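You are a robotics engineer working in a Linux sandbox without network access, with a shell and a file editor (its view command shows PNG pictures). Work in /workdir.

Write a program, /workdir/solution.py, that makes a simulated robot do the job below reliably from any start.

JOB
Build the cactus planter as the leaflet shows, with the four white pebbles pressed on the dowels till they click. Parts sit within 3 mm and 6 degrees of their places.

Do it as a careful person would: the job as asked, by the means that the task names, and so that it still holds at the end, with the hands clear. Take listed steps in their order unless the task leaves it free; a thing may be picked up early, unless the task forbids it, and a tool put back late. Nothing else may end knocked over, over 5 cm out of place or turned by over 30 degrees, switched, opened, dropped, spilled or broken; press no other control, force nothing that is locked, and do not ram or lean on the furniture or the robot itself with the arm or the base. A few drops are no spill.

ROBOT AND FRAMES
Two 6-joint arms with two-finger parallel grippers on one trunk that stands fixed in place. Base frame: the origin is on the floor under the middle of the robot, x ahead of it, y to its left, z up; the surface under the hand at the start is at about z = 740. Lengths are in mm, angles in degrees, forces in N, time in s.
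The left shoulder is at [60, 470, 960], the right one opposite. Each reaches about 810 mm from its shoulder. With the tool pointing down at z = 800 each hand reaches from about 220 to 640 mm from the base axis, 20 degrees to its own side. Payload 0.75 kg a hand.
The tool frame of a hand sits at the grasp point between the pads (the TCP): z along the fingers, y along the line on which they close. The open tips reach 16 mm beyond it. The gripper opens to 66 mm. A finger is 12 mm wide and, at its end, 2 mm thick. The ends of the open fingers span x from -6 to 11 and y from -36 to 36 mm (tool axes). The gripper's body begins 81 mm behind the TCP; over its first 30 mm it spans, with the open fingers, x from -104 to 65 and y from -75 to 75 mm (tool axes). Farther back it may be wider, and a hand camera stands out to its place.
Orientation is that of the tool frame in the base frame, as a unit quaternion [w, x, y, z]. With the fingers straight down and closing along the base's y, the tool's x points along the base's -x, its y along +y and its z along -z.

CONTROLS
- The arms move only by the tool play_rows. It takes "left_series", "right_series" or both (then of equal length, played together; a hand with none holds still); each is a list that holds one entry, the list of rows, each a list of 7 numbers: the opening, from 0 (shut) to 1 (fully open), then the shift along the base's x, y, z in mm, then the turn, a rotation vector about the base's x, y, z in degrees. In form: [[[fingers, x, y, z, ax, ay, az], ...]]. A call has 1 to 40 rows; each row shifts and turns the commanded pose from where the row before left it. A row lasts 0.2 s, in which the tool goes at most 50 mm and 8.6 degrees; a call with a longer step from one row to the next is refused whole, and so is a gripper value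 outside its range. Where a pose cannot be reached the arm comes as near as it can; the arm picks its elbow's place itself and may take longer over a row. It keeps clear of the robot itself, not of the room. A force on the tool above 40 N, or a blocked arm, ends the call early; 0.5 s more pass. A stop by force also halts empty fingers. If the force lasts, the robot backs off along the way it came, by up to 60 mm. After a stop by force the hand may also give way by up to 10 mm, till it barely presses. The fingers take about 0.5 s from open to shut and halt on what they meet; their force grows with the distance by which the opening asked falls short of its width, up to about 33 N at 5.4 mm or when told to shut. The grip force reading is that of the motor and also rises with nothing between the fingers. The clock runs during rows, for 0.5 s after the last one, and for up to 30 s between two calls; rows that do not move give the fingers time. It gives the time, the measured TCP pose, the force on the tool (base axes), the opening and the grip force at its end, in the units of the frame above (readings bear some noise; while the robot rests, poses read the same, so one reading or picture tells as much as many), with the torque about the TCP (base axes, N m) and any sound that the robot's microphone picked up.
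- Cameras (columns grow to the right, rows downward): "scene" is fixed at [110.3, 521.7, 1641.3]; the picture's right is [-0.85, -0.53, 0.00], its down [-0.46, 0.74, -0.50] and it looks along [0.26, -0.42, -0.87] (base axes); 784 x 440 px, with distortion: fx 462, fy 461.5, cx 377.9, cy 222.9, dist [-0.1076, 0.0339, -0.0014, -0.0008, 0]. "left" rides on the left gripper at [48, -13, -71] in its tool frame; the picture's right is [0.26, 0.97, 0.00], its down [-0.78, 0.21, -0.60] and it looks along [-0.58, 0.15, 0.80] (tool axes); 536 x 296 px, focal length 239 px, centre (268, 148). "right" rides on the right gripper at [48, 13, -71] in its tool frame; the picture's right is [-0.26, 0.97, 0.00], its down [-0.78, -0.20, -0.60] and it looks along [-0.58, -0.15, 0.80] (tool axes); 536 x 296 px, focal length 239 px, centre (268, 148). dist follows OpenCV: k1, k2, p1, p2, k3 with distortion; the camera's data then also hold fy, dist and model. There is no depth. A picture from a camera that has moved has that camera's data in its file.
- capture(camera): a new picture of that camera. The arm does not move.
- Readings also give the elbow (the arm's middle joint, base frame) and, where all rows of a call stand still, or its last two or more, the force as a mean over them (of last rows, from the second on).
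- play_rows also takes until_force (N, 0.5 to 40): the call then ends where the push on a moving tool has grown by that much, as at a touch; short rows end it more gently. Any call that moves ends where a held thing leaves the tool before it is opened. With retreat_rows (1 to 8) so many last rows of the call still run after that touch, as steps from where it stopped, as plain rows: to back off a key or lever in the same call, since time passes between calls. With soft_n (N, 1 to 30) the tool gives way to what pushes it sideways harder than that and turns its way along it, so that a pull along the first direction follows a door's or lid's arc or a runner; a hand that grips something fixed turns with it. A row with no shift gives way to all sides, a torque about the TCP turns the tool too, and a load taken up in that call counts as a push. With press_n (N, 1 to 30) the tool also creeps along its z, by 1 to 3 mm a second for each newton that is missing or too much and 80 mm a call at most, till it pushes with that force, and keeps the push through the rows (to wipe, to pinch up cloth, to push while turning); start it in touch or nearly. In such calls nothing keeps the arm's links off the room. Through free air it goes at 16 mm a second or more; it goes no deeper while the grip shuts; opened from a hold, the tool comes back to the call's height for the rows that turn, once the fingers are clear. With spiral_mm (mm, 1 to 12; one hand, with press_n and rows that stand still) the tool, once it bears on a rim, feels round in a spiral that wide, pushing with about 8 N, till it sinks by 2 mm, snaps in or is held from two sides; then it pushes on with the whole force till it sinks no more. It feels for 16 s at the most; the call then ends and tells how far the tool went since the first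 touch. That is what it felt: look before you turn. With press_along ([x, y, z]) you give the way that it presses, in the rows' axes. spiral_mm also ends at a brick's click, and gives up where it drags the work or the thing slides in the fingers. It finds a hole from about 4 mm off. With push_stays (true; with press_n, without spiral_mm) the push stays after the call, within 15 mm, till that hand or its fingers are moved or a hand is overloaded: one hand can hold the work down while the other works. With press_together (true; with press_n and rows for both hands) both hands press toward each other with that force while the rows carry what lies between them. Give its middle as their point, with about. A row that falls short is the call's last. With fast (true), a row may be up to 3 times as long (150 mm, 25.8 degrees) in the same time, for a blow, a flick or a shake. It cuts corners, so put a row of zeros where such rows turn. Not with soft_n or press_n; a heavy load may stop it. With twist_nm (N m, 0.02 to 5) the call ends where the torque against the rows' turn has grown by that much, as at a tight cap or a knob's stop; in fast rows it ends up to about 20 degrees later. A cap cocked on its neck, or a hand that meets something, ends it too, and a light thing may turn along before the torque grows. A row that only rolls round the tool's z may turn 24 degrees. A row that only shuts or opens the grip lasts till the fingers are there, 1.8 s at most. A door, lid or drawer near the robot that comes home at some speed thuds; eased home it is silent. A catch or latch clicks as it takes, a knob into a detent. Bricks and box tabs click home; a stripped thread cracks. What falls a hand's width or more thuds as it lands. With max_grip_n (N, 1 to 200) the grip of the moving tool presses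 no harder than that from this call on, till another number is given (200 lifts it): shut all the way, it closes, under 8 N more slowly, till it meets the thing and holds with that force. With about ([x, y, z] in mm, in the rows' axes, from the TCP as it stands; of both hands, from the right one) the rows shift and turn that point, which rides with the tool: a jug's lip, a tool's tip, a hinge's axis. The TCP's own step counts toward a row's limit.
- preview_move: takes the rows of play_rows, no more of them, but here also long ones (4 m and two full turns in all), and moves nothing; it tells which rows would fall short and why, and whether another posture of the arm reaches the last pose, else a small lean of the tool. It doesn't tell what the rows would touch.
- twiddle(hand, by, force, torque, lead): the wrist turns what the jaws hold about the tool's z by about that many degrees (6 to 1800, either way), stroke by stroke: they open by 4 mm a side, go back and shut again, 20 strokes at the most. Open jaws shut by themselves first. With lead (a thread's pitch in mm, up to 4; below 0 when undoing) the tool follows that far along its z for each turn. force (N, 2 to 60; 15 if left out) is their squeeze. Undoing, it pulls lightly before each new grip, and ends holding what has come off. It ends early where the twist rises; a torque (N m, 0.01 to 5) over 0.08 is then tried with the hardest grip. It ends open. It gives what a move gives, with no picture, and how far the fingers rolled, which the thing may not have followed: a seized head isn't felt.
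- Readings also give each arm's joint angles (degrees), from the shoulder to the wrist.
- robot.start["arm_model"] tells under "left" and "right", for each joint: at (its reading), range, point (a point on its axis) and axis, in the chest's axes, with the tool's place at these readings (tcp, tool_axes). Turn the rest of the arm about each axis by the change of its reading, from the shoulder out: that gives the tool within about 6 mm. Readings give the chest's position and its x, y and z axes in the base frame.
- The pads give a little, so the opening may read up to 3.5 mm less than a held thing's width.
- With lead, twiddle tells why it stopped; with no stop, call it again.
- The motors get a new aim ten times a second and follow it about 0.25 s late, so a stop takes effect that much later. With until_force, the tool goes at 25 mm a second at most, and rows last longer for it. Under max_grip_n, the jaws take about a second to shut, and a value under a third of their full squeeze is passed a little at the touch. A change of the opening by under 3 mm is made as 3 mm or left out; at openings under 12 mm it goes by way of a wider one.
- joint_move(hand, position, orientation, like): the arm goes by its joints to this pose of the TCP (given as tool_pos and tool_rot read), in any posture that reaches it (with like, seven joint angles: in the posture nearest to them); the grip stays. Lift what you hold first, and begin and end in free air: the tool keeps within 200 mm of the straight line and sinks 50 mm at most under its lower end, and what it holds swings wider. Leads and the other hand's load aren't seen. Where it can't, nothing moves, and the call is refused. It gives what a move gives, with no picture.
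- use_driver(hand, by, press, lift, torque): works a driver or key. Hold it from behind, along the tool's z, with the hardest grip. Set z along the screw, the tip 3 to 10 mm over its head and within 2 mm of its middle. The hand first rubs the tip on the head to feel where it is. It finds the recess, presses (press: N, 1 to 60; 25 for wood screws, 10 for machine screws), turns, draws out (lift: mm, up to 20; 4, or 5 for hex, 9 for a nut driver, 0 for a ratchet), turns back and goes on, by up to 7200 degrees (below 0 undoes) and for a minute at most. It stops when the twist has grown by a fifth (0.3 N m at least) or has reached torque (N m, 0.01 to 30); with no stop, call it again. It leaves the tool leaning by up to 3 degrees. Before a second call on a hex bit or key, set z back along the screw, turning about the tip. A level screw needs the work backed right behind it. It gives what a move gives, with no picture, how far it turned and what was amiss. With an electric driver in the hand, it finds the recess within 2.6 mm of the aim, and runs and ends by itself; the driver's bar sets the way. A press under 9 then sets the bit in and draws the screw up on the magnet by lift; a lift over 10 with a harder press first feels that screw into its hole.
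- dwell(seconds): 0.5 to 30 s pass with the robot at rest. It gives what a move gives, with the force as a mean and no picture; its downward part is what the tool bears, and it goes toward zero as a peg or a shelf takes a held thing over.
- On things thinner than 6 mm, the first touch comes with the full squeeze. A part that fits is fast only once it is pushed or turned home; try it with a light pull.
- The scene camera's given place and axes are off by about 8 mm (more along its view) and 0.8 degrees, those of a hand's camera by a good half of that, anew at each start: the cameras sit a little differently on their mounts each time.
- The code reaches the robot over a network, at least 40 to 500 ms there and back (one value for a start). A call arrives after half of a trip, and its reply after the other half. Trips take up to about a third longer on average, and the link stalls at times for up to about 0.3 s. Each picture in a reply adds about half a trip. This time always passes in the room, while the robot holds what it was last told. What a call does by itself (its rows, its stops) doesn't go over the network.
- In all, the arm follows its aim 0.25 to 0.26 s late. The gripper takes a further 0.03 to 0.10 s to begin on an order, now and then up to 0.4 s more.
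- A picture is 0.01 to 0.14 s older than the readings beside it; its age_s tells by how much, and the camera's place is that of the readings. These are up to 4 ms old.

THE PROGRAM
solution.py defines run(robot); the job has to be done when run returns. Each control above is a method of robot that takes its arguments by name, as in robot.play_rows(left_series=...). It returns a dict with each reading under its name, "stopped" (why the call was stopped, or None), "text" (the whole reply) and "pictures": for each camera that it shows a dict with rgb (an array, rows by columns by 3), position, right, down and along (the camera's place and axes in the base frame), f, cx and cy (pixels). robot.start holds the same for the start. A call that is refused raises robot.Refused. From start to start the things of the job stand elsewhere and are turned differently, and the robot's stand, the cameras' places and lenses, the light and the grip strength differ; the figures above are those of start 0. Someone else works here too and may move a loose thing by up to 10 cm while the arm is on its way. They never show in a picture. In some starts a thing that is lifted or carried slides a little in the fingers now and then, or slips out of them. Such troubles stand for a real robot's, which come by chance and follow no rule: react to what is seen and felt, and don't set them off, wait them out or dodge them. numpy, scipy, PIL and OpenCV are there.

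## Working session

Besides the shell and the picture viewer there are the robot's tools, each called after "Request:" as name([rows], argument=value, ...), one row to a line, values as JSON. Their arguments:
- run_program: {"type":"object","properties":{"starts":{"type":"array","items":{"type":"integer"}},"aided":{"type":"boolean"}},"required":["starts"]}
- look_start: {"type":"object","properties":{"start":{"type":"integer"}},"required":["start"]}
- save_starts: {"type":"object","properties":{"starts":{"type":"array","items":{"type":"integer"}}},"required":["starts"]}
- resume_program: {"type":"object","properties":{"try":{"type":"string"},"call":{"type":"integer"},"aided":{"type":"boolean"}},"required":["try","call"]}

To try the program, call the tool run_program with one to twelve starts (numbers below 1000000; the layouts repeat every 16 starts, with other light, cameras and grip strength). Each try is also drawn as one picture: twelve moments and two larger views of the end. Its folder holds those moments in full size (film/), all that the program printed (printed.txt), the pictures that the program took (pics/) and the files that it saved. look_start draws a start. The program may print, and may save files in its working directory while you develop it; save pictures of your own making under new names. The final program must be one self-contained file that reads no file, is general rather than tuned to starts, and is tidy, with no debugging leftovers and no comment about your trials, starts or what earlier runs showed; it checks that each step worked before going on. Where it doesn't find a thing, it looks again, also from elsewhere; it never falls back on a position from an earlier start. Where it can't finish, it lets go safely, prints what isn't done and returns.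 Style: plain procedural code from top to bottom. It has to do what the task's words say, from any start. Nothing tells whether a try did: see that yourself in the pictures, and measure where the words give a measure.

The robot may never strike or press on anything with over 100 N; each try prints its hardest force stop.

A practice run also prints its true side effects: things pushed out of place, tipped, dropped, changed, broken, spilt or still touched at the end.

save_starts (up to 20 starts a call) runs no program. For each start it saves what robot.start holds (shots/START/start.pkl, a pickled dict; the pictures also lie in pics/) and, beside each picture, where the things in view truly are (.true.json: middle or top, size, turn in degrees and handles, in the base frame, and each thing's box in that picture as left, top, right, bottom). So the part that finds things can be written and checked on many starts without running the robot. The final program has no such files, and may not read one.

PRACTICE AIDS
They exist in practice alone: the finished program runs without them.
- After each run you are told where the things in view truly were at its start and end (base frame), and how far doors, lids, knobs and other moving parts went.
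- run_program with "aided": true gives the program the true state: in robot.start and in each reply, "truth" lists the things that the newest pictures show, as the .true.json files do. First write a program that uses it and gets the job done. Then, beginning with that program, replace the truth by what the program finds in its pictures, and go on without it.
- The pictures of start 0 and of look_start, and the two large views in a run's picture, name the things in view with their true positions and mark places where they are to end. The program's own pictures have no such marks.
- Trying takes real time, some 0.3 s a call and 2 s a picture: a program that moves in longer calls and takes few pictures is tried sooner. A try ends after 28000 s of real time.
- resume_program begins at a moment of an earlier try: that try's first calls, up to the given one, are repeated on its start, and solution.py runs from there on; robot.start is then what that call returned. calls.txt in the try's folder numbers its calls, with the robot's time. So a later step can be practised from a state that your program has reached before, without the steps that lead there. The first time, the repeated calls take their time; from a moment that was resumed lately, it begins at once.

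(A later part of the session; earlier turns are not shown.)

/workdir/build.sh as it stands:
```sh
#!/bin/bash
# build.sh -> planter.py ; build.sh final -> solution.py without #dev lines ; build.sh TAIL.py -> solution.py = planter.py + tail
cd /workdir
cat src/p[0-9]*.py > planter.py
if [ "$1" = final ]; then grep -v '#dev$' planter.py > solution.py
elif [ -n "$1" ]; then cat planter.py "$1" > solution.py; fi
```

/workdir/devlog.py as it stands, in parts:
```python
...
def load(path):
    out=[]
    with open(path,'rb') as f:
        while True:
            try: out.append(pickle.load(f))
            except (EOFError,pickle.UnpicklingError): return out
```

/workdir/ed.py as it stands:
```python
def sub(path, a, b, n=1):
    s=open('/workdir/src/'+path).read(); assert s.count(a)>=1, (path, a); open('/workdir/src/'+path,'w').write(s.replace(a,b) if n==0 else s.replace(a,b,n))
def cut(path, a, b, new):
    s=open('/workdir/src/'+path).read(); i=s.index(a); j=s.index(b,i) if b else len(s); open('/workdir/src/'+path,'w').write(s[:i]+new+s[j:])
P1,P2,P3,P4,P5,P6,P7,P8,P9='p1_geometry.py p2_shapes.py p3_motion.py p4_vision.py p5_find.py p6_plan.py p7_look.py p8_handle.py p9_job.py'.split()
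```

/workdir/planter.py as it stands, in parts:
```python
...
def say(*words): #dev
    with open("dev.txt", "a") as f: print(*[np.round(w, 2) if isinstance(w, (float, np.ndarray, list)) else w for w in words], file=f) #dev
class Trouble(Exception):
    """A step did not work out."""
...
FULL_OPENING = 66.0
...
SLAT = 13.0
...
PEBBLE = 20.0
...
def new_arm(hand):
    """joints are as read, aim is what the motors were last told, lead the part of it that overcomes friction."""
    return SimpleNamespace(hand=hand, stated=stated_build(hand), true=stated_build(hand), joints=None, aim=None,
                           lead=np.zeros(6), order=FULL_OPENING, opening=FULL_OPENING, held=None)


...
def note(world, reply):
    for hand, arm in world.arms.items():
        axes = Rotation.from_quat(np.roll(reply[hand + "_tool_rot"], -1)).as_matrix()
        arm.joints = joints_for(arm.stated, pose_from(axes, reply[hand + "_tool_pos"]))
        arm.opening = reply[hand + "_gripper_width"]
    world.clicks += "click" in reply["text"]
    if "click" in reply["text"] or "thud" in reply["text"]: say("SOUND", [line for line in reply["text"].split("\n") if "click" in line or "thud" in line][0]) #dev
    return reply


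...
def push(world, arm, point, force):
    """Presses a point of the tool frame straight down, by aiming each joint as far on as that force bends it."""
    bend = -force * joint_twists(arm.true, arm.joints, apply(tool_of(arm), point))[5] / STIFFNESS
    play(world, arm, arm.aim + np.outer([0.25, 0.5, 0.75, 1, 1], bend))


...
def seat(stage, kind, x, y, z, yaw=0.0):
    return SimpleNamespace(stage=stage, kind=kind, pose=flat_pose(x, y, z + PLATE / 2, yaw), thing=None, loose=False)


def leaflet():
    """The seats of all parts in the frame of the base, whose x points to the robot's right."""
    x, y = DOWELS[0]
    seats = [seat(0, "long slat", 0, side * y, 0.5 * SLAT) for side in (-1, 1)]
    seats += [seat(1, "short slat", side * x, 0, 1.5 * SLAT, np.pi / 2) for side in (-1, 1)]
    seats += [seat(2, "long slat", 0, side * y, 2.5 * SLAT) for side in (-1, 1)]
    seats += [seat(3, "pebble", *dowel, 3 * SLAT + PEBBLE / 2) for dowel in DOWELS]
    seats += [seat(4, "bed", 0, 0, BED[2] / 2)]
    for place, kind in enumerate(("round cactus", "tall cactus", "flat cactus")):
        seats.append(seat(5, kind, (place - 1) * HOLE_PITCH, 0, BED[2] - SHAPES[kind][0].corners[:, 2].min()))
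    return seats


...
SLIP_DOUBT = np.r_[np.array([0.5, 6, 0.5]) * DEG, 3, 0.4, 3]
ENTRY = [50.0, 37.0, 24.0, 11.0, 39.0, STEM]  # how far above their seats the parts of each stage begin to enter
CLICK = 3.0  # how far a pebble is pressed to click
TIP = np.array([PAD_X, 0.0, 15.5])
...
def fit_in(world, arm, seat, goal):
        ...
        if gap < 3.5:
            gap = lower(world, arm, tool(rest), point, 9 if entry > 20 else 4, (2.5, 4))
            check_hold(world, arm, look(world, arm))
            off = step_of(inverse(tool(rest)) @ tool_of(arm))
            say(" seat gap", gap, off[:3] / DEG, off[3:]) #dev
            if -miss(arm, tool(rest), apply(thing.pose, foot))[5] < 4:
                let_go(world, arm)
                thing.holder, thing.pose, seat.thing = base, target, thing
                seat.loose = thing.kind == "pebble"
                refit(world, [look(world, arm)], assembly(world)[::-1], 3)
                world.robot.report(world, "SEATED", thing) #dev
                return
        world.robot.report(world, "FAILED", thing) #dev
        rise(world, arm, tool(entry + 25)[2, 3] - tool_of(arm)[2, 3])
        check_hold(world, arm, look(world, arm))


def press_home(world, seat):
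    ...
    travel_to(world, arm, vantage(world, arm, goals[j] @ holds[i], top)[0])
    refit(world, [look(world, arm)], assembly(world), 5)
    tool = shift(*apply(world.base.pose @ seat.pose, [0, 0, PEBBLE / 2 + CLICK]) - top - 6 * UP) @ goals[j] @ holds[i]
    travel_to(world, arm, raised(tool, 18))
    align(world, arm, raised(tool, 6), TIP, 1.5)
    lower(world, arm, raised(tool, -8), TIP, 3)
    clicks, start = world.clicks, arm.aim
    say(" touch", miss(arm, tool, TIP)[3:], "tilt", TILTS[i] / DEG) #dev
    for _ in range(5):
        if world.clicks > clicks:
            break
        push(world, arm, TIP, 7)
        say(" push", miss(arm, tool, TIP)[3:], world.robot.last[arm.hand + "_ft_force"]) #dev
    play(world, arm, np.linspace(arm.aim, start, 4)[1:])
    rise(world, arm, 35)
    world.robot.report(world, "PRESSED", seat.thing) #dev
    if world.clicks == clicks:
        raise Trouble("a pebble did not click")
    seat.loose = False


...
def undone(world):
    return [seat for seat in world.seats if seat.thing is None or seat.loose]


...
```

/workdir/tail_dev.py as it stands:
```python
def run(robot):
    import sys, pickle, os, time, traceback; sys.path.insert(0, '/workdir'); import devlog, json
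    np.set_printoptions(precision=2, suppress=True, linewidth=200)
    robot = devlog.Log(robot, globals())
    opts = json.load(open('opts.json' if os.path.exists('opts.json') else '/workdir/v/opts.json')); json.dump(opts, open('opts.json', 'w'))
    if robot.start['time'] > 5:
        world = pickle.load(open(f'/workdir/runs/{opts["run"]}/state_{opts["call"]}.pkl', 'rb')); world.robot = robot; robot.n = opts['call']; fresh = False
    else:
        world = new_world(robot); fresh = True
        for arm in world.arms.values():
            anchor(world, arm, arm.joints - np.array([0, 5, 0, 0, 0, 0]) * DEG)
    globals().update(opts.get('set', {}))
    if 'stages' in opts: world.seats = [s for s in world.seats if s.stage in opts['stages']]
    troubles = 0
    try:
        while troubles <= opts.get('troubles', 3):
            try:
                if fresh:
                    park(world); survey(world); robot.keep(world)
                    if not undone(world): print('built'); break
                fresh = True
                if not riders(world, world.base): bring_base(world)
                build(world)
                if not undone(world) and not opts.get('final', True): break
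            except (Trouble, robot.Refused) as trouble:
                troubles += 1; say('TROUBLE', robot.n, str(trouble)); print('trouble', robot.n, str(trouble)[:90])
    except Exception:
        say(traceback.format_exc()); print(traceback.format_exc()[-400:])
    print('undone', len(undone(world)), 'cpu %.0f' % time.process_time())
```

Request:
run_program(starts=[35,36,40,42,43,46], aided=true)

```text
start 35: the program ran to its end; ended at 133 s after 64 calls; force stops 0; side effects: none; picture: runs/021_start35/film.png
truly, at the start (base frame, mm): planter base middle [553.0, 133.0, 774.0], turned 166.0 degrees; long slat middle [460.0, 261.0, 754.0], turned 0.0 degrees; long slat middle [460.0, 313.0, 754.0], turned 0.0 degrees; long slat middle [460.0, 417.0, 754.0], turned 0.0 degrees; long slat middle [460.0, 469.0, 754.0], turned 0.0 degrees; short slat middle [396.0, 365.0, 754.0], turned 0.0 degrees; short slat middle [308.0, 280.0, 746.0], turned 88.0 degrees; gravel bed middle [479.0, -144.0, 774.0], turned -85.0 degrees; round pebble cactus middle [372.0, -231.0, 765.0], turned -140.0 degrees; tall pebble cactus middle [588.0, -312.0, 775.0], turned -55.0 degrees; flat pebble cactus middle [581.0, -10.0, 771.0], turned -79.0 degrees; pebble finial middle [374.0, 126.0, 750.0], turned -24.0 degrees; pebble finial middle [499.0, 25.0, 750.0], turned 33.0 degrees; pebble finial middle [347.0, 193.0, 750.0], turned -152.0 degrees; pebble finial middle [319.0, -8.0, 750.0], turned -165.0 degrees; slat board middle [460.0, 365.0, 744.0], turned -90.0 degrees
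truly, at the end (base frame, mm): planter base middle [553.0, 133.0, 774.0], turned 166.0 degrees; long slat middle [460.0, 261.0, 754.0], turned 0.0 degrees; long slat middle [460.0, 313.0, 754.0], turned 0.0 degrees; long slat middle [460.0, 417.0, 754.0], turned 0.0 degrees; long slat middle [460.0, 469.0, 754.0], turned 0.0 degrees; short slat middle [396.0, 365.0, 754.0], turned 0.0 degrees; short slat middle [308.0, 280.0, 746.0], turned 88.0 degrees; gravel bed middle [479.0, -144.0, 774.0], turned -85.0 degrees; round pebble cactus middle [372.0, -231.0, 765.0], turned -140.0 degrees; tall pebble cactus middle [588.0, -312.0, 775.0], turned -55.0 degrees; flat pebble cactus middle [581.0, -10.0, 771.0], turned -79.0 degrees; pebble finial middle [374.0, 126.0, 750.0], turned -24.0 degrees; pebble finial middle [499.0, 25.0, 750.0], turned 33.0 degrees; pebble finial middle [347.0, 193.0, 750.0], turned -152.0 degrees; pebble finial middle [319.0, -8.0, 750.0], turned -165.0 degrees; slat board middle [460.0, 365.0, 744.0], turned -90.0 degrees
6, in ranked_sites
    costs = site_costs(world, sites) + 1.5 * (moved > 0) + moved / 150 + 2 * turned
            ~~~~~~~~~~^^^^^^^^^^^^^^
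  File "solution.py", line 1265, in site_costs
    ways = None if thing.kind == "pebble" else poses[..., :3, 0]
                                               ~~~~~^^^^^^^^^^^^
IndexError: too many indices for array: array is 1-dimensional, but 2 were indexed

undone 4 cpu 16

start 36: the program ran to its end; ended at 127 s after 64 calls; force stops 0; side effects: none; picture: runs/021_start36/film.png
truly, at the start (base frame, mm): planter base middle [545.0, 134.0, 774.0], turned -168.0 degrees; long slat middle [460.0, 261.0, 754.0], turned 0.0 degrees; long slat middle [460.0, 313.0, 754.0], turned 0.0 degrees; long slat middle [460.0, 417.0, 754.0], turned 0.0 degrees; long slat middle [469.0, 479.0, 754.0], turned -9.0 degrees; short slat middle [297.0, 311.0, 746.0], turned 72.0 degrees; short slat middle [625.0, 294.0, 746.0], turned -81.0 degrees; gravel bed middle [457.0, -175.0, 774.0], turned -90.0 degrees; round pebble cactus middle [328.0, -245.0, 765.0], turned -46.0 degrees; tall pebble cactus middle [578.0, -67.0, 775.0], turned 162.0 degrees; flat pebble cactus middle [586.0, -257.0, 771.0], turned -47.0 degrees; pebble finial middle [373.0, 172.0, 750.0], turned -10.0 degrees; pebble finial middle [339.0, -332.0, 750.0], turned 130.0 degrees; pebble finial middle [530.0, 8.0, 750.0], turned -27.0 degrees; pebble finial middle [669.0, -263.0, 750.0], turned -91.0 degrees; slat board middle [460.0, 365.0, 744.0], turned -90.0 degrees
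truly, at the end (base frame, mm): planter base middle [545.0, 134.0, 774.0], turned -168.0 degrees; long slat middle [460.0, 261.0, 754.0], turned 0.0 degrees; long slat middle [460.0, 313.0, 754.0], turned 0.0 degrees; long slat middle [460.0, 417.0, 754.0], turned 0.0 degrees; long slat middle [469.0, 479.0, 754.0], turned -9.0 degrees; short slat middle [297.0, 311.0, 746.0], turned 72.0 degrees; short slat middle [625.0, 294.0, 746.0], turned -81.0 degrees; gravel bed middle [457.0, -175.0, 774.0], turned -90.0 degrees; pebble finial middle [373.0, 172.0, 750.0], turned -10.0 degrees; slat board middle [460.0, 365.0, 744.0], turned -90.0 degrees
6, in ranked_sites
    costs = site_costs(world, sites) + 1.5 * (moved > 0) + moved / 150 + 2 * turned
            ~~~~~~~~~~^^^^^^^^^^^^^^
  File "solution.py", line 1265, in site_costs
    ways = None if thing.kind == "pebble" else poses[..., :3, 0]
                                               ~~~~~^^^^^^^^^^^^
IndexError: too many indices for array: array is 1-dimensional, but 2 were indexed

undone 4 cpu 15

start 40: the program ran to its end; ended at 118 s after 64 calls; force stops 0; side effects: none; picture: runs/021_start40/film.png
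truly, at the start (base frame, mm): planter base middle [560.0, -17.0, 774.0], turned -73.0 degrees; long slat middle [482.0, 158.0, 754.0], turned 8.0 degrees; long slat middle [475.0, 209.0, 754.0], turned 8.0 degrees; long slat middle [460.0, 312.0, 754.0], turned 8.0 degrees; long slat middle [453.0, 364.0, 754.0], turned 8.0 degrees; short slat middle [374.0, 55.0, 746.0], turned -26.0 degrees; short slat middle [484.0, 510.0, 746.0], turned -151.0 degrees; gravel bed middle [457.0, -275.0, 774.0], turned -90.0 degrees; round pebble cactus middle [563.0, -342.0, 773.0], turned -7.0 degrees; tall pebble cactus middle [337.0, -361.0, 775.0], turned -113.0 degrees; flat pebble cactus middle [592.0, -277.0, 771.0], turned -126.0 degrees; pebble finial middle [364.0, -23.0, 750.0], turned -42.0 degrees; pebble finial middle [621.0, -174.0, 750.0], turned 74.0 degrees; pebble finial middle [377.0, -506.0, 750.0], turned -91.0 degrees; pebble finial middle [446.0, -464.0, 750.0], turned -45.0 degrees; slat board middle [467.0, 261.0, 744.0], turned -82.0 degrees
truly, at the end (base frame, mm): planter base middle [560.0, -17.0, 774.0], turned -73.0 degrees; long slat middle [482.0, 158.0, 754.0], turned 8.0 degrees; long slat middle [475.0, 209.0, 754.0], turned 8.0 degrees; long slat middle [460.0, 312.0, 754.0], turned 8.0 degrees; long slat middle [453.0, 364.0, 754.0], turned 8.0 degrees; short slat middle [374.0, 55.0, 746.0], turned -26.0 degrees; short slat middle [484.0, 510.0, 746.0], turned -151.0 degrees; gravel bed middle [457.0, -275.0, 774.0], turned -90.0 degrees; round pebble cactus middle [563.0, -342.0, 773.0], turned -7.0 degrees; flat pebble cactus middle [592.0, -277.0, 771.0], turned -126.0 degrees; pebble finial middle [364.0, -23.0, 750.0], turned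 -42.0 degrees; pebble finial middle [621.0, -174.0, 750.0], turned 74.0 degrees; pebble finial middle [377.0, -506.0, 750.0], turned -91.0 degrees; pebble finial middle [446.0, -464.0, 750.0], turned -45.0 degrees; cactus board middle [460.0, -275.0, 753.0], turned -90.0 degrees
6, in ranked_sites
    costs = site_costs(world, sites) + 1.5 * (moved > 0) + moved / 150 + 2 * turned
            ~~~~~~~~~~^^^^^^^^^^^^^^
  File "solution.py", line 1265, in site_costs
    ways = None if thing.kind == "pebble" else poses[..., :3, 0]
                                               ~~~~~^^^^^^^^^^^^
IndexError: too many indices for array: array is 1-dimensional, but 2 were indexed

undone 4 cpu 15

start 42: the program ran to its end; ended at 126 s after 64 calls; force stops 0; side effects: none; picture: runs/021_start42/film.png
truly, at the start (base frame, mm): planter base middle [522.0, -24.0, 774.0], turned -91.0 degrees; long slat middle [469.0, 135.0, 754.0], turned 0.0 degrees; long slat middle [463.0, 223.0, 754.0], turned 173.0 degrees; long slat middle [471.0, 291.0, 754.0], turned 0.0 degrees; long slat middle [439.0, 358.0, 754.0], turned -167.0 degrees; short slat middle [394.0, 67.0, 746.0], turned 167.0 degrees; short slat middle [638.0, 110.0, 746.0], turned 83.0 degrees; gravel bed middle [483.0, -282.0, 774.0], turned -95.0 degrees; round pebble cactus middle [566.0, -435.0, 765.0], turned 179.0 degrees; tall pebble cactus middle [330.0, -342.0, 775.0], turned 16.0 degrees; flat pebble cactus middle [300.0, -258.0, 771.0], turned 36.0 degrees; pebble finial middle [628.0, -70.0, 750.0], turned 140.0 degrees; pebble finial middle [342.0, -72.0, 750.0], turned -11.0 degrees; pebble finial middle [534.0, -147.0, 751.0], turned 9.0 degrees; pebble finial middle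 [435.0, -10.0, 750.0], turned 178.0 degrees; slat board middle [470.0, 239.0, 744.0], turned -90.0 degrees
truly, at the end (base frame, mm): planter base middle [522.0, -24.0, 774.0], turned -91.0 degrees; long slat middle [469.0, 135.0, 754.0], turned 0.0 degrees; long slat middle [463.0, 223.0, 754.0], turned 173.0 degrees; long slat middle [471.0, 291.0, 754.0], turned 0.0 degrees; long slat middle [439.0, 358.0, 754.0], turned -167.0 degrees; short slat middle [394.0, 67.0, 746.0], turned 167.0 degrees; short slat middle [638.0, 110.0, 746.0], turned 83.0 degrees; gravel bed middle [483.0, -282.0, 774.0], turned -95.0 degrees; round pebble cactus middle [566.0, -435.0, 765.0], turned 179.0 degrees; flat pebble cactus middle [300.0, -258.0, 771.0], turned 36.0 degrees; pebble finial middle [628.0, -70.0, 750.0], turned 140.0 degrees; pebble finial middle [342.0, -72.0, 750.0], turned -11.0 degrees; pebble finial middle [534.0, -147.0, 751.0], turned 9.0 degrees; pebble finial middle [435.0, -10.0, 750.0], turned 178.0 degrees; cactus board middle [486.0, -282.0, 753.0], turned -95.0 degrees
6, in ranked_sites
    costs = site_costs(world, sites) + 1.5 * (moved > 0) + moved / 150 + 2 * turned
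            ~~~~~~~~~~^^^^^^^^^^^^^^
  File "solution.py", line 1265, in site_costs
    ways = None if thing.kind == "pebble" else poses[..., :3, 0]
                                               ~~~~~^^^^^^^^^^^^
IndexError: too many indices for array: array is 1-dimensional, but 2 were indexed

undone 4 cpu 15

start 43: the program ran to its end; ended at 121 s after 64 calls; force stops 0; side effects: none; picture: runs/021_start43/film.png
truly, at the start (base frame, mm): planter base middle [562.0, -104.0, 774.0], turned 0.0 degrees; long slat middle [447.0, 68.0, 754.0], turned -2.0 degrees; long slat middle [448.0, 120.0, 754.0], turned -2.0 degrees; long slat middle [452.0, 224.0, 754.0], turned -2.0 degrees; long slat middle [454.0, 276.0, 754.0], turned -2.0 degrees; short slat middle [654.0, 82.0, 746.0], turned 114.0 degrees; short slat middle [425.0, -163.0, 746.0], turned -98.0 degrees; gravel bed middle [462.0, -317.0, 774.0], turned -94.0 degrees; round pebble cactus middle [382.0, -539.0, 765.0], turned 4.0 degrees; tall pebble cactus middle [418.0, -12.0, 775.0], turned 97.0 degrees; flat pebble cactus middle [292.0, -346.0, 771.0], turned 175.0 degrees; pebble finial middle [606.0, -295.0, 750.0], turned 60.0 degrees; pebble finial middle [351.0, -30.0, 750.0], turned -143.0 degrees; pebble finial middle [296.0, -402.0, 750.0], turned -176.0 degrees; pebble finial middle [626.0, -518.0, 750.0], turned -69.0 degrees; cactus board middle [439.0, -364.0, 753.0], turned -86.0 degrees
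truly, at the end (base frame, mm): planter base middle [562.0, -104.0, 774.0], turned 0.0 degrees; long slat middle [447.0, 68.0, 754.0], turned -2.0 degrees; long slat middle [448.0, 120.0, 754.0], turned -2.0 degrees; long slat middle [452.0, 224.0, 754.0], turned -2.0 degrees; long slat middle [454.0, 276.0, 754.0], turned -2.0 degrees; short slat middle [654.0, 82.0, 746.0], turned 114.0 degrees; short slat middle [425.0, -163.0, 746.0], turned -98.0 degrees; gravel bed middle [462.0, -317.0, 774.0], turned -94.0 degrees; round pebble cactus middle [382.0, -539.0, 765.0], turned 4.0 degrees; tall pebble cactus middle [418.0, -12.0, 775.0], turned 97.0 degrees; flat pebble cactus middle [292.0, -346.0, 771.0], turned 175.0 degrees; pebble finial middle [351.0, -30.0, 750.0], turned -143.0 degrees; pebble finial middle [296.0, -402.0, 750.0], turned -176.0 degrees; pebble finial middle [626.0, -518.0, 750.0], turned -69.0 degrees; cactus board middle [439.0, -364.0, 753.0], turned -86.0 degrees
6, in ranked_sites
    costs = site_costs(world, sites) + 1.5 * (moved > 0) + moved / 150 + 2 * turned
            ~~~~~~~~~~^^^^^^^^^^^^^^
  File "solution.py", line 1265, in site_costs
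    ways = None if thing.kind == "pebble" else poses[..., :3, 0]
                                               ~~~~~^^^^^^^^^^^^
IndexError: too many indices for array: array is 1-dimensional, but 2 were indexed

undone 4 cpu 14

start 46: the program ran to its end; ended at 117 s after 64 calls; force stops 0; side effects: none; picture: runs/021_start46/film.png
truly, at the start (base frame, mm): planter base middle [415.0, -73.0, 774.0], turned 171.0 degrees; long slat middle [410.0, 111.0, 754.0], turned 0.0 degrees; long slat middle [410.0, 163.0, 754.0], turned 0.0 degrees; long slat middle [410.0, 267.0, 754.0], turned 0.0 degrees; long slat middle [359.0, 317.0, 754.0], turned 179.0 degrees; short slat middle [343.0, 29.0, 746.0], turned -175.0 degrees; short slat middle [371.0, 397.0, 746.0], turned 177.0 degrees; gravel bed middle [410.0, -329.0, 774.0], turned -95.0 degrees; round pebble cactus middle [335.0, -198.0, 765.0], turned 142.0 degrees; tall pebble cactus middle [566.0, -46.0, 775.0], turned 132.0 degrees; flat pebble cactus middle [521.0, -457.0, 771.0], turned -180.0 degrees; pebble finial middle [423.0, -522.0, 750.0], turned 93.0 degrees; pebble finial middle [326.0, -387.0, 758.0], turned 84.0 degrees; pebble finial middle [270.0, -142.0, 750.0], turned -15.0 degrees; pebble finial middle [332.0, -253.0, 758.0], turned -21.0 degrees; slat board middle [410.0, 215.0, 744.0], turned -90.0 degrees
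truly, at the end (base frame, mm): planter base middle [415.0, -73.0, 774.0], turned 171.0 degrees; long slat middle [410.0, 111.0, 754.0], turned 0.0 degrees; long slat middle [410.0, 163.0, 754.0], turned 0.0 degrees; long slat middle [410.0, 267.0, 754.0], turned 0.0 degrees; long slat middle [359.0, 317.0, 754.0], turned 179.0 degrees; short slat middle [343.0, 29.0, 746.0], turned -175.0 degrees; short slat middle [371.0, 397.0, 746.0], turned 177.0 degrees; gravel bed middle [410.0, -329.0, 774.0], turned -95.0 degrees; round pebble cactus middle [335.0, -198.0, 765.0], turned 142.0 degrees; tall pebble cactus middle [566.0, -46.0, 775.0], turned 132.0 degrees; flat pebble cactus middle [521.0, -457.0, 771.0], turned -180.0 degrees; pebble finial middle [423.0, -522.0, 750.0], turned 93.0 degrees; pebble finial middle [326.0, -387.0, 758.0], turned 84.0 degrees; pebble finial middle [270.0, -142.0, 750.0], turned -15.0 degrees; pebble finial middle [332.0, -253.0, 758.0], turned -21.0 degrees; cactus board middle [413.0, -330.0, 753.0], turned -95.0 degrees
6, in ranked_sites
    costs = site_costs(world, sites) + 1.5 * (moved > 0) + moved / 150 + 2 * turned
            ~~~~~~~~~~^^^^^^^^^^^^^^
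  File "solution.py", line 1265, in site_costs
    ways = None if thing.kind == "pebble" else poses[..., :3, 0]
                                               ~~~~~^^^^^^^^^^^^
IndexError: too many indices for array: array is 1-dimensional, but 2 were indexed

undone 4 cpu 13
```

```bash
cd /workdir && python - <<'E'
s=open('tail_dev.py').read()
s=s.replace("    if 'stages' in opts: world.seats = [s for s in world.seats if s.stage in opts['stages']]\n","    if 'stages' in opts: globals()['undone'] = lambda world, f=undone: [s for s in f(world) if s.stage in opts['stages']]\n")
open('tail_dev.py','w').write(s)
E
./build.sh tail_dev.py; echo '{"stages":[3],"final":false,"troubles":1,"run":"021_start36","call":64}' > v/opts.json; ls runs/021_start36
```

```text
calls.txt
dev.txt
film
film.png
log.pkl
opts.json
pics
printed.txt
solution.py
state_64.pkl
```

Request:
resume_program(try="021_start36", call=64, aided=true)

```text
start 36: the program ran to its end; ended at 127 s after 0 calls; force stops 0; side effects: none; picture: runs/022_start36/film.png
truly, at the start (base frame, mm): planter base middle [545.0, 134.0, 774.0], turned -168.0 degrees; long slat middle [460.0, 261.0, 754.0], turned 0.0 degrees; long slat middle [460.0, 313.0, 754.0], turned 0.0 degrees; long slat middle [460.0, 417.0, 754.0], turned 0.0 degrees; long slat middle [469.0, 479.0, 754.0], turned -9.0 degrees; short slat middle [297.0, 311.0, 746.0], turned 72.0 degrees; short slat middle [625.0, 294.0, 746.0], turned -81.0 degrees; gravel bed middle [457.0, -175.0, 774.0], turned -90.0 degrees; round pebble cactus middle [328.0, -245.0, 765.0], turned -46.0 degrees; tall pebble cactus middle [578.0, -67.0, 775.0], turned 162.0 degrees; flat pebble cactus middle [586.0, -257.0, 771.0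], turned -47.0 degrees; pebble finial middle [373.0, 172.0, 750.0], turned -10.0 degrees; pebble finial middle [339.0, -332.0, 750.0], turned 130.0 degrees; pebble finial middle [530.0, 8.0, 750.0], turned -27.0 degrees; pebble finial middle [669.0, -263.0, 750.0], turned -91.0 degrees; slat board middle [460.0, 365.0, 744.0], turned -90.0 degrees
truly, at the end (base frame, mm): planter base middle [545.0, 134.0, 774.0], turned -168.0 degrees; long slat middle [460.0, 261.0, 754.0], turned 0.0 degrees; long slat middle [460.0, 313.0, 754.0], turned 0.0 degrees; long slat middle [460.0, 417.0, 754.0], turned 0.0 degrees; long slat middle [469.0, 479.0, 754.0], turned -9.0 degrees; short slat middle [297.0, 311.0, 746.0], turned 72.0 degrees; short slat middle [625.0, 294.0, 746.0], turned -81.0 degrees; gravel bed middle [457.0, -175.0, 774.0], turned -90.0 degrees; pebble finial middle [373.0, 172.0, 750.0], turned -10.0 degrees; slat board middle [460.0, 365.0, 744.0], turned -90.0 degrees
6, in ranked_sites
    costs = site_costs(world, sites) + 1.5 * (moved > 0) + moved / 150 + 2 * turned
            ~~~~~~~~~~^^^^^^^^^^^^^^
  File "solution.py", line 1265, in site_costs
    ways = None if thing.kind == "pebble" else poses[..., :3, 0]
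                                               ~~~~~^^^^^^^^^^^^
IndexError: too many indices for array: array is 1-dimensional, but 2 were indexed

undone 4 cpu 0
```

```bash
cd /workdir && cat > d.sh <<'E'
#!/bin/bash
# d.sh RUNGLOB [pattern] : short dev log
for r in /workdir/runs/$1; do echo "#### $(basename $r)"; if [ -n "$2" ]; then grep -E "$2" $r/dev.txt; else grep -v -e '  lower' -e '  align ' -e '  fit ' -e '  hold.*[0-9] $' $r/dev.txt; fi | sed -e 's/  */ /g' -e 's/\[ /[/g' -e 's/ \]/]/g' | cut -c1-170; done
E
chmod +x d.sh; ./d.sh 022*
```

```text
#### 022_start36
Traceback (most recent call last):
 File "solution.py", line 1945, in run
 if not riders(world, world.base): bring_base(world)
 ~~~~~~~~~~^^^^^^^
 File "solution.py", line 1836, in bring_base
 sites, costs = ranked_sites(world)
 ~~~~~~~~~~~~^^^^^^^
 File "solution.py", line 1306, in ranked_sites
 costs = site_costs(world, sites) + 1.5 * (moved > 0) + moved / 150 + 2 * turned
 ~~~~~~~~~~^^^^^^^^^^^^^^
 File "solution.py", line 1265, in site_costs
 ways = None if thing.kind == "pebble" else poses[..., :3, 0]
 ~~~~~^^^^^^^^^^^^
IndexError: too many indices for array: array is 1-dimensional, but 2 were indexed
```

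```bash
cd /workdir && sed -i "s/; fresh = False$/; fresh = False\n        if len(world.seats) < 14: world.seats = leaflet()/" tail_dev.py && ./build.sh tail_dev.py && wc -l src/*.py && grep -h '^def ' planter.py | sed 's/(.*//' | sort | uniq -d
```

```text
  143 src/p1_geometry.py
  120 src/p2_shapes.py
  172 src/p3_motion.py
  361 src/p4_vision.py
  264 src/p5_find.py
  314 src/p6_plan.py
  194 src/p7_look.py
  248 src/p8_handle.py
  105 src/p9_job.py
 1921 total
```

Request:
resume_program(try="021_start36", call=64, aided=true)

```text
start 36: the program ran to its end; ended at 405 s after 145 calls; force stops 2, the hardest at 42 N; side effects: none; picture: runs/023_start36/film.png
truly, at the start (base frame, mm): planter base middle [545.0, 134.0, 774.0], turned -168.0 degrees; long slat middle [460.0, 261.0, 754.0], turned 0.0 degrees; long slat middle [460.0, 313.0, 754.0], turned 0.0 degrees; long slat middle [460.0, 417.0, 754.0], turned 0.0 degrees; long slat middle [469.0, 479.0, 754.0], turned -9.0 degrees; short slat middle [297.0, 311.0, 746.0], turned 72.0 degrees; short slat middle [625.0, 294.0, 746.0], turned -81.0 degrees; gravel bed middle [457.0, -175.0, 774.0], turned -90.0 degrees; round pebble cactus middle [328.0, -245.0, 765.0], turned -46.0 degrees; tall pebble cactus middle [578.0, -67.0, 775.0], turned 162.0 degrees; flat pebble cactus middle [586.0, -257.0, 771.0], turned -47.0 degrees; pebble finial middle [373.0, 172.0, 750.0], turned -10.0 degrees; pebble finial middle [339.0, -332.0, 750.0], turned 130.0 degrees; pebble finial middle [530.0, 8.0, 750.0], turned -27.0 degrees; pebble finial middle [669.0, -263.0, 750.0], turned -91.0 degrees; slat board middle [460.0, 365.0, 744.0], turned -90.0 degrees
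truly, at the end (base frame, mm): planter base middle [408.0, 69.0, 774.0], turned -134.0 degrees; long slat middle [460.0, 261.0, 754.0], turned 0.0 degrees; long slat middle [460.0, 313.0, 754.0], turned 0.0 degrees; long slat middle [460.0, 417.0, 754.0], turned 0.0 degrees; long slat middle [469.0, 479.0, 754.0], turned -9.0 degrees; short slat middle [297.0, 311.0, 746.0], turned 72.0 degrees; short slat middle [625.0, 294.0, 746.0], turned -81.0 degrees; gravel bed middle [457.0, -175.0, 774.0], turned -90.0 degrees; round pebble cactus middle [328.0, -245.0, 765.0], turned -46.0 degrees; tall pebble cactus middle [578.0, -67.0, 775.0], turned 162.0 degrees; flat pebble cactus middle [586.0, -257.0, 771.0], turned -47.0 degrees; pebble finial middle [323.0, 36.0, 807.0], turned 23.0 degrees; pebble finial middle [530.0, 8.0, 750.0], turned -27.0 degrees; pebble finial middle [669.0, -263.0, 750.0], turned -91.0 degrees; cactus board middle [460.0, -175.0, 753.0], turned -90.0 degrees; slat board middle [460.0, 365.0, 744.0], turned -90.0 degrees
trouble 131 the left arm stopped: stopped in row 5 (left hand): the force on the tool passed its limit
trouble 209 the left arm stopped: stopped in row 5 (left hand): the force on the tool passed its limit
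undone 4 cpu 18
```

```bash
cd /workdir && ./d.sh 023*
```

```text
#### 023_start36
site [410. 60.] -138.07 13.09 stay 39.08 []
take base left cost 0.16
 grip 7.2 of 8 tilt 0.0 joints [38.07 45.92 73.52 0.2 62.87 -12.08]
 recognise base 0.84 [411.53 68.41 748.84] 0.04
dragged [0.07 -0.01 3.47 -6.73 -5.25 0.44]
=== state 81 t 165.6
 recognise pebble 0.83 [376.12 172.32 749.99] 0.01
take pebble left cost 0.02
 grip 22.4 of 23.4 tilt 0.0 joints [42.48 36.23 98.05 0.34 48.49 71.11]
 > gripped 96 pebble true-mine [-0.1 1.2 0.3] z 750.0 tilt 1 /0 dyaw -10 
 > aligned 106 pebble true-mine [-0.1 -0. 1.1] z 824.0 tilt 1 /0 dyaw -8 
 entry gap -1.12 joints [57.74 41.03 74.69 0.31 67.28 115.67]
 seat gap -0.12 [-0.63 -0.55 0.37] [-0.42 0.18 -0.32]
 > SEATED 115 pebble true-mine [-0. 0.3 3.] z 809.0 tilt 0 /0 dyaw -9 
=== state 115 t 218.7
 touch [-0.14 -0.04 0.65] tilt 0.0
 push [-0.34 -0.04 0.95] [-2.6 4. 14.6]
 push [-0.51 -0.16 1.77] [-3.8 6.1 20.5]
 push [-0.62 -0.16 1.77] [-2.6 4.1 26.7]
 push [-0.92 -0.26 1.87] [0.4 -2.2 38.3]
TROUBLE 131 the left arm stopped: stopped in row 5 (left hand): the force on the tool passed its limit at 40 N (the readings are from after the stop); the commanded pose 
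 there pebble 449.95 0.92
 recognise bed 0.69 [458.73 -175.6 773.87] 0.18
 recognise long slat 1.0 [464.25 417.06 754.64] 0.52
 recognise long slat 1.0 [463.91 312.95 754.56] 0.7
 recognise long slat 0.99 [463.65 260.88 754.54] 1.28
 recognise long slat 0.98 [473.44 479.1 754.67] 0.14
 recognise short slat 0.97 [301.31 311.06 746.69] 0.14
 recognise short slat 0.99 [629.64 293.34 746.5] 0.34
 recognise flat cactus 0.88 [586.98 -258.79 777.83] 0.12
 recognise round cactus 0.88 [329.22 -246.01 771.82] 0.13
 recognise tall cactus 0.9 [581.4 -68.23 783.53] 0.01
 recognise pebble 0.78 [532.67 7.91 749.96] 0.02
 recognise pebble 0.72 [339.58 -333.39 749.95] 0.02
 recognise pebble 0.72 [671.16 -264.71 749.91] 0.01
survey 193 doubted [] missing []
=== state 193 t 366.9
=== state 193 t 366.9
 touch [-0.21 1.39 1.84] tilt 0.0
 push [-0.35 1.44 1.84] [-2.2 4. 14.5]
 push [-0.45 1.34 1.84] [-0.3 -1.4 22.1]
 push [-0.55 1.34 1.84] [-0.1 0.1 30.5]
 push [-0.66 1.36 1.83] [0. 0.6 35.9]
TROUBLE 209 the left arm stopped: stopped in row 5 (left hand): the force on the tool passed its limit at 42 N (the readings are from after the stop); the commanded pose 
```

```bash
cd /workdir && python - <<'E'
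import devlog
L=devlog.load('runs/023_start36/log.pkl')
keys=set(L[0][2])
for i,(n,kw,r,t) in enumerate(L):
    new=set(r)-keys; keys|=new
    if new: print(i+64,n,new)
for i in range(126-64,132-64):
    r=L[i][2]; print(i+64,L[i][0],[ (t['centre'],t['foot_top_z']) for t in r['truth'] if 'finial' in t['name'] and t['centre'][2]>790],r.get('left_tool_pos'))
print(L[128-64][2]['text'][:1500])
E
```

```text
65 play_rows {"left joints allow a turn about the tool's z of"}
66 capture {'taken'}
72 play_rows {'left_mean force', 'right_mean force'}
127 play_rows {'heard'}
130 play_rows {'stops so far', 'stopped in row 5 (left hand)'}
126 play_rows [([323.0, 35.0, 808.0], [798.0, 819.0])] [328.6, 45.3, 833.9]
127 play_rows [([323.0, 35.0, 807.0], [797.0, 818.0])] [328.8, 45.4, 833.1]
128 play_rows [([323.0, 35.0, 807.0], [797.0, 818.0])] [328.9, 45.4, 833.1]
129 play_rows [([323.0, 35.0, 807.0], [797.0, 818.0])] [329.2, 45.5, 833.0]
130 play_rows [([323.0, 36.0, 807.0], [797.0, 817.0])] [330.8, 44.6, 833.4]
131 joint_move [([323.0, 36.0, 807.0], [797.0, 817.0])] [330.9, 44.4, 833.4]
time: 238.8
left_tool_pos: [328.9, 45.4, 833.1]
left_tool_rot: [-0.001, -0.487, 0.873, 0.029]
left_ft_force: [-2.6, 4.1, 26.7]
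left_ft_torque: [-0.19, 0.01, 0.04]
left_gripper_width: 0.0
left_gripper_force: 23.8
left_joint angles: [57.7, 40.1, 0.0, 73.2, 0.0, 70.0, 116.0]
left_elbow: [188.2, 267.9, 1150.9]
right_tool_pos: [331.2, -557.5, 1054.6]
right_tool_rot: [0.005, 0.004, 1.0, -0.001]
right_ft_force: [-0.2, 0.9, 0.2]
right_ft_torque: [-0.01, 0.0, 0.01]
right_gripper_width: 66.0
right_gripper_force: 0.0
right_joint angles: [-18.0, -14.4, 0.0, 106.5, 0.1, 87.3, -17.6]
right_elbow: [44.0, -465.0, 1264.9]
left joints allow a turn about the tool's z of: [290.0, -60.0]
chest position: [-0.3, 0.1, 960.0]
chest axes: [[1.0, 0.0, 0.0003], [0.0, 1.0, 0.0], [-0.0003, 0.0, 1.0]]
```

```bash
cd /workdir && python - <<'E'
import devlog
L=devlog.load('runs/023_start36/log.pkl')
for i,(n,kw,r,t) in enumerate(L):
    if 'heard' in r: print(i+64,repr(r['heard']),[l for l in r['text'].split('\n') if 'heard' in l])
E
```

```text
127 'snap' ['heard: snap']
```

```bash
cd /workdir
python - <<'E'
from ed import *
cut(P3,'    world.clicks += ','    return reply','''        arm.load = reply[hand + "_ft_force"][2]
    world.clicks += any(word in str(reply.get("heard")) for word in ("snap", "click"))
    if "heard" in reply: say("HEARD", reply["heard"]) #dev
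''')
sub(P3,"opening=FULL_OPENING, held=None)","opening=FULL_OPENING, load=0.0, held=None)")
sub(P6,"3 * SLAT + PEBBLE / 2)","3 * SLAT + PEBBLE / 2 + 1)")
sub(P6,"thing=None, loose=False)","thing=None, presses=0)")
sub(P8,"24.0, 11.0, 39.0","24.0, 10.0, 39.0")
sub(P8,"CLICK = 3.0","CLICK = 2.0")
sub(P8,'seat.loose = thing.kind == "pebble"','seat.presses = 2 * (thing.kind == "pebble")')
sub(P8,'''    for _ in range(5):
        if world.clicks > clicks:
            break
''','''    for _ in range(5):
        if world.clicks > clicks or arm.load > 30:
            break
''')
sub(P8,'''    if world.clicks == clicks:
        raise Trouble("a pebble did not click")
    seat.loose = False
''','''    seat.presses -= 1
    if world.clicks == clicks:
        raise Trouble("a pebble did not click")
    seat.presses = 0
''')
sub(P9,"seat.loose]","seat.presses]")
E
./build.sh tail_dev.py; echo '{"stages":[3],"final":false,"troubles":1}' > v/opts.json
```

```text
(no output)
```

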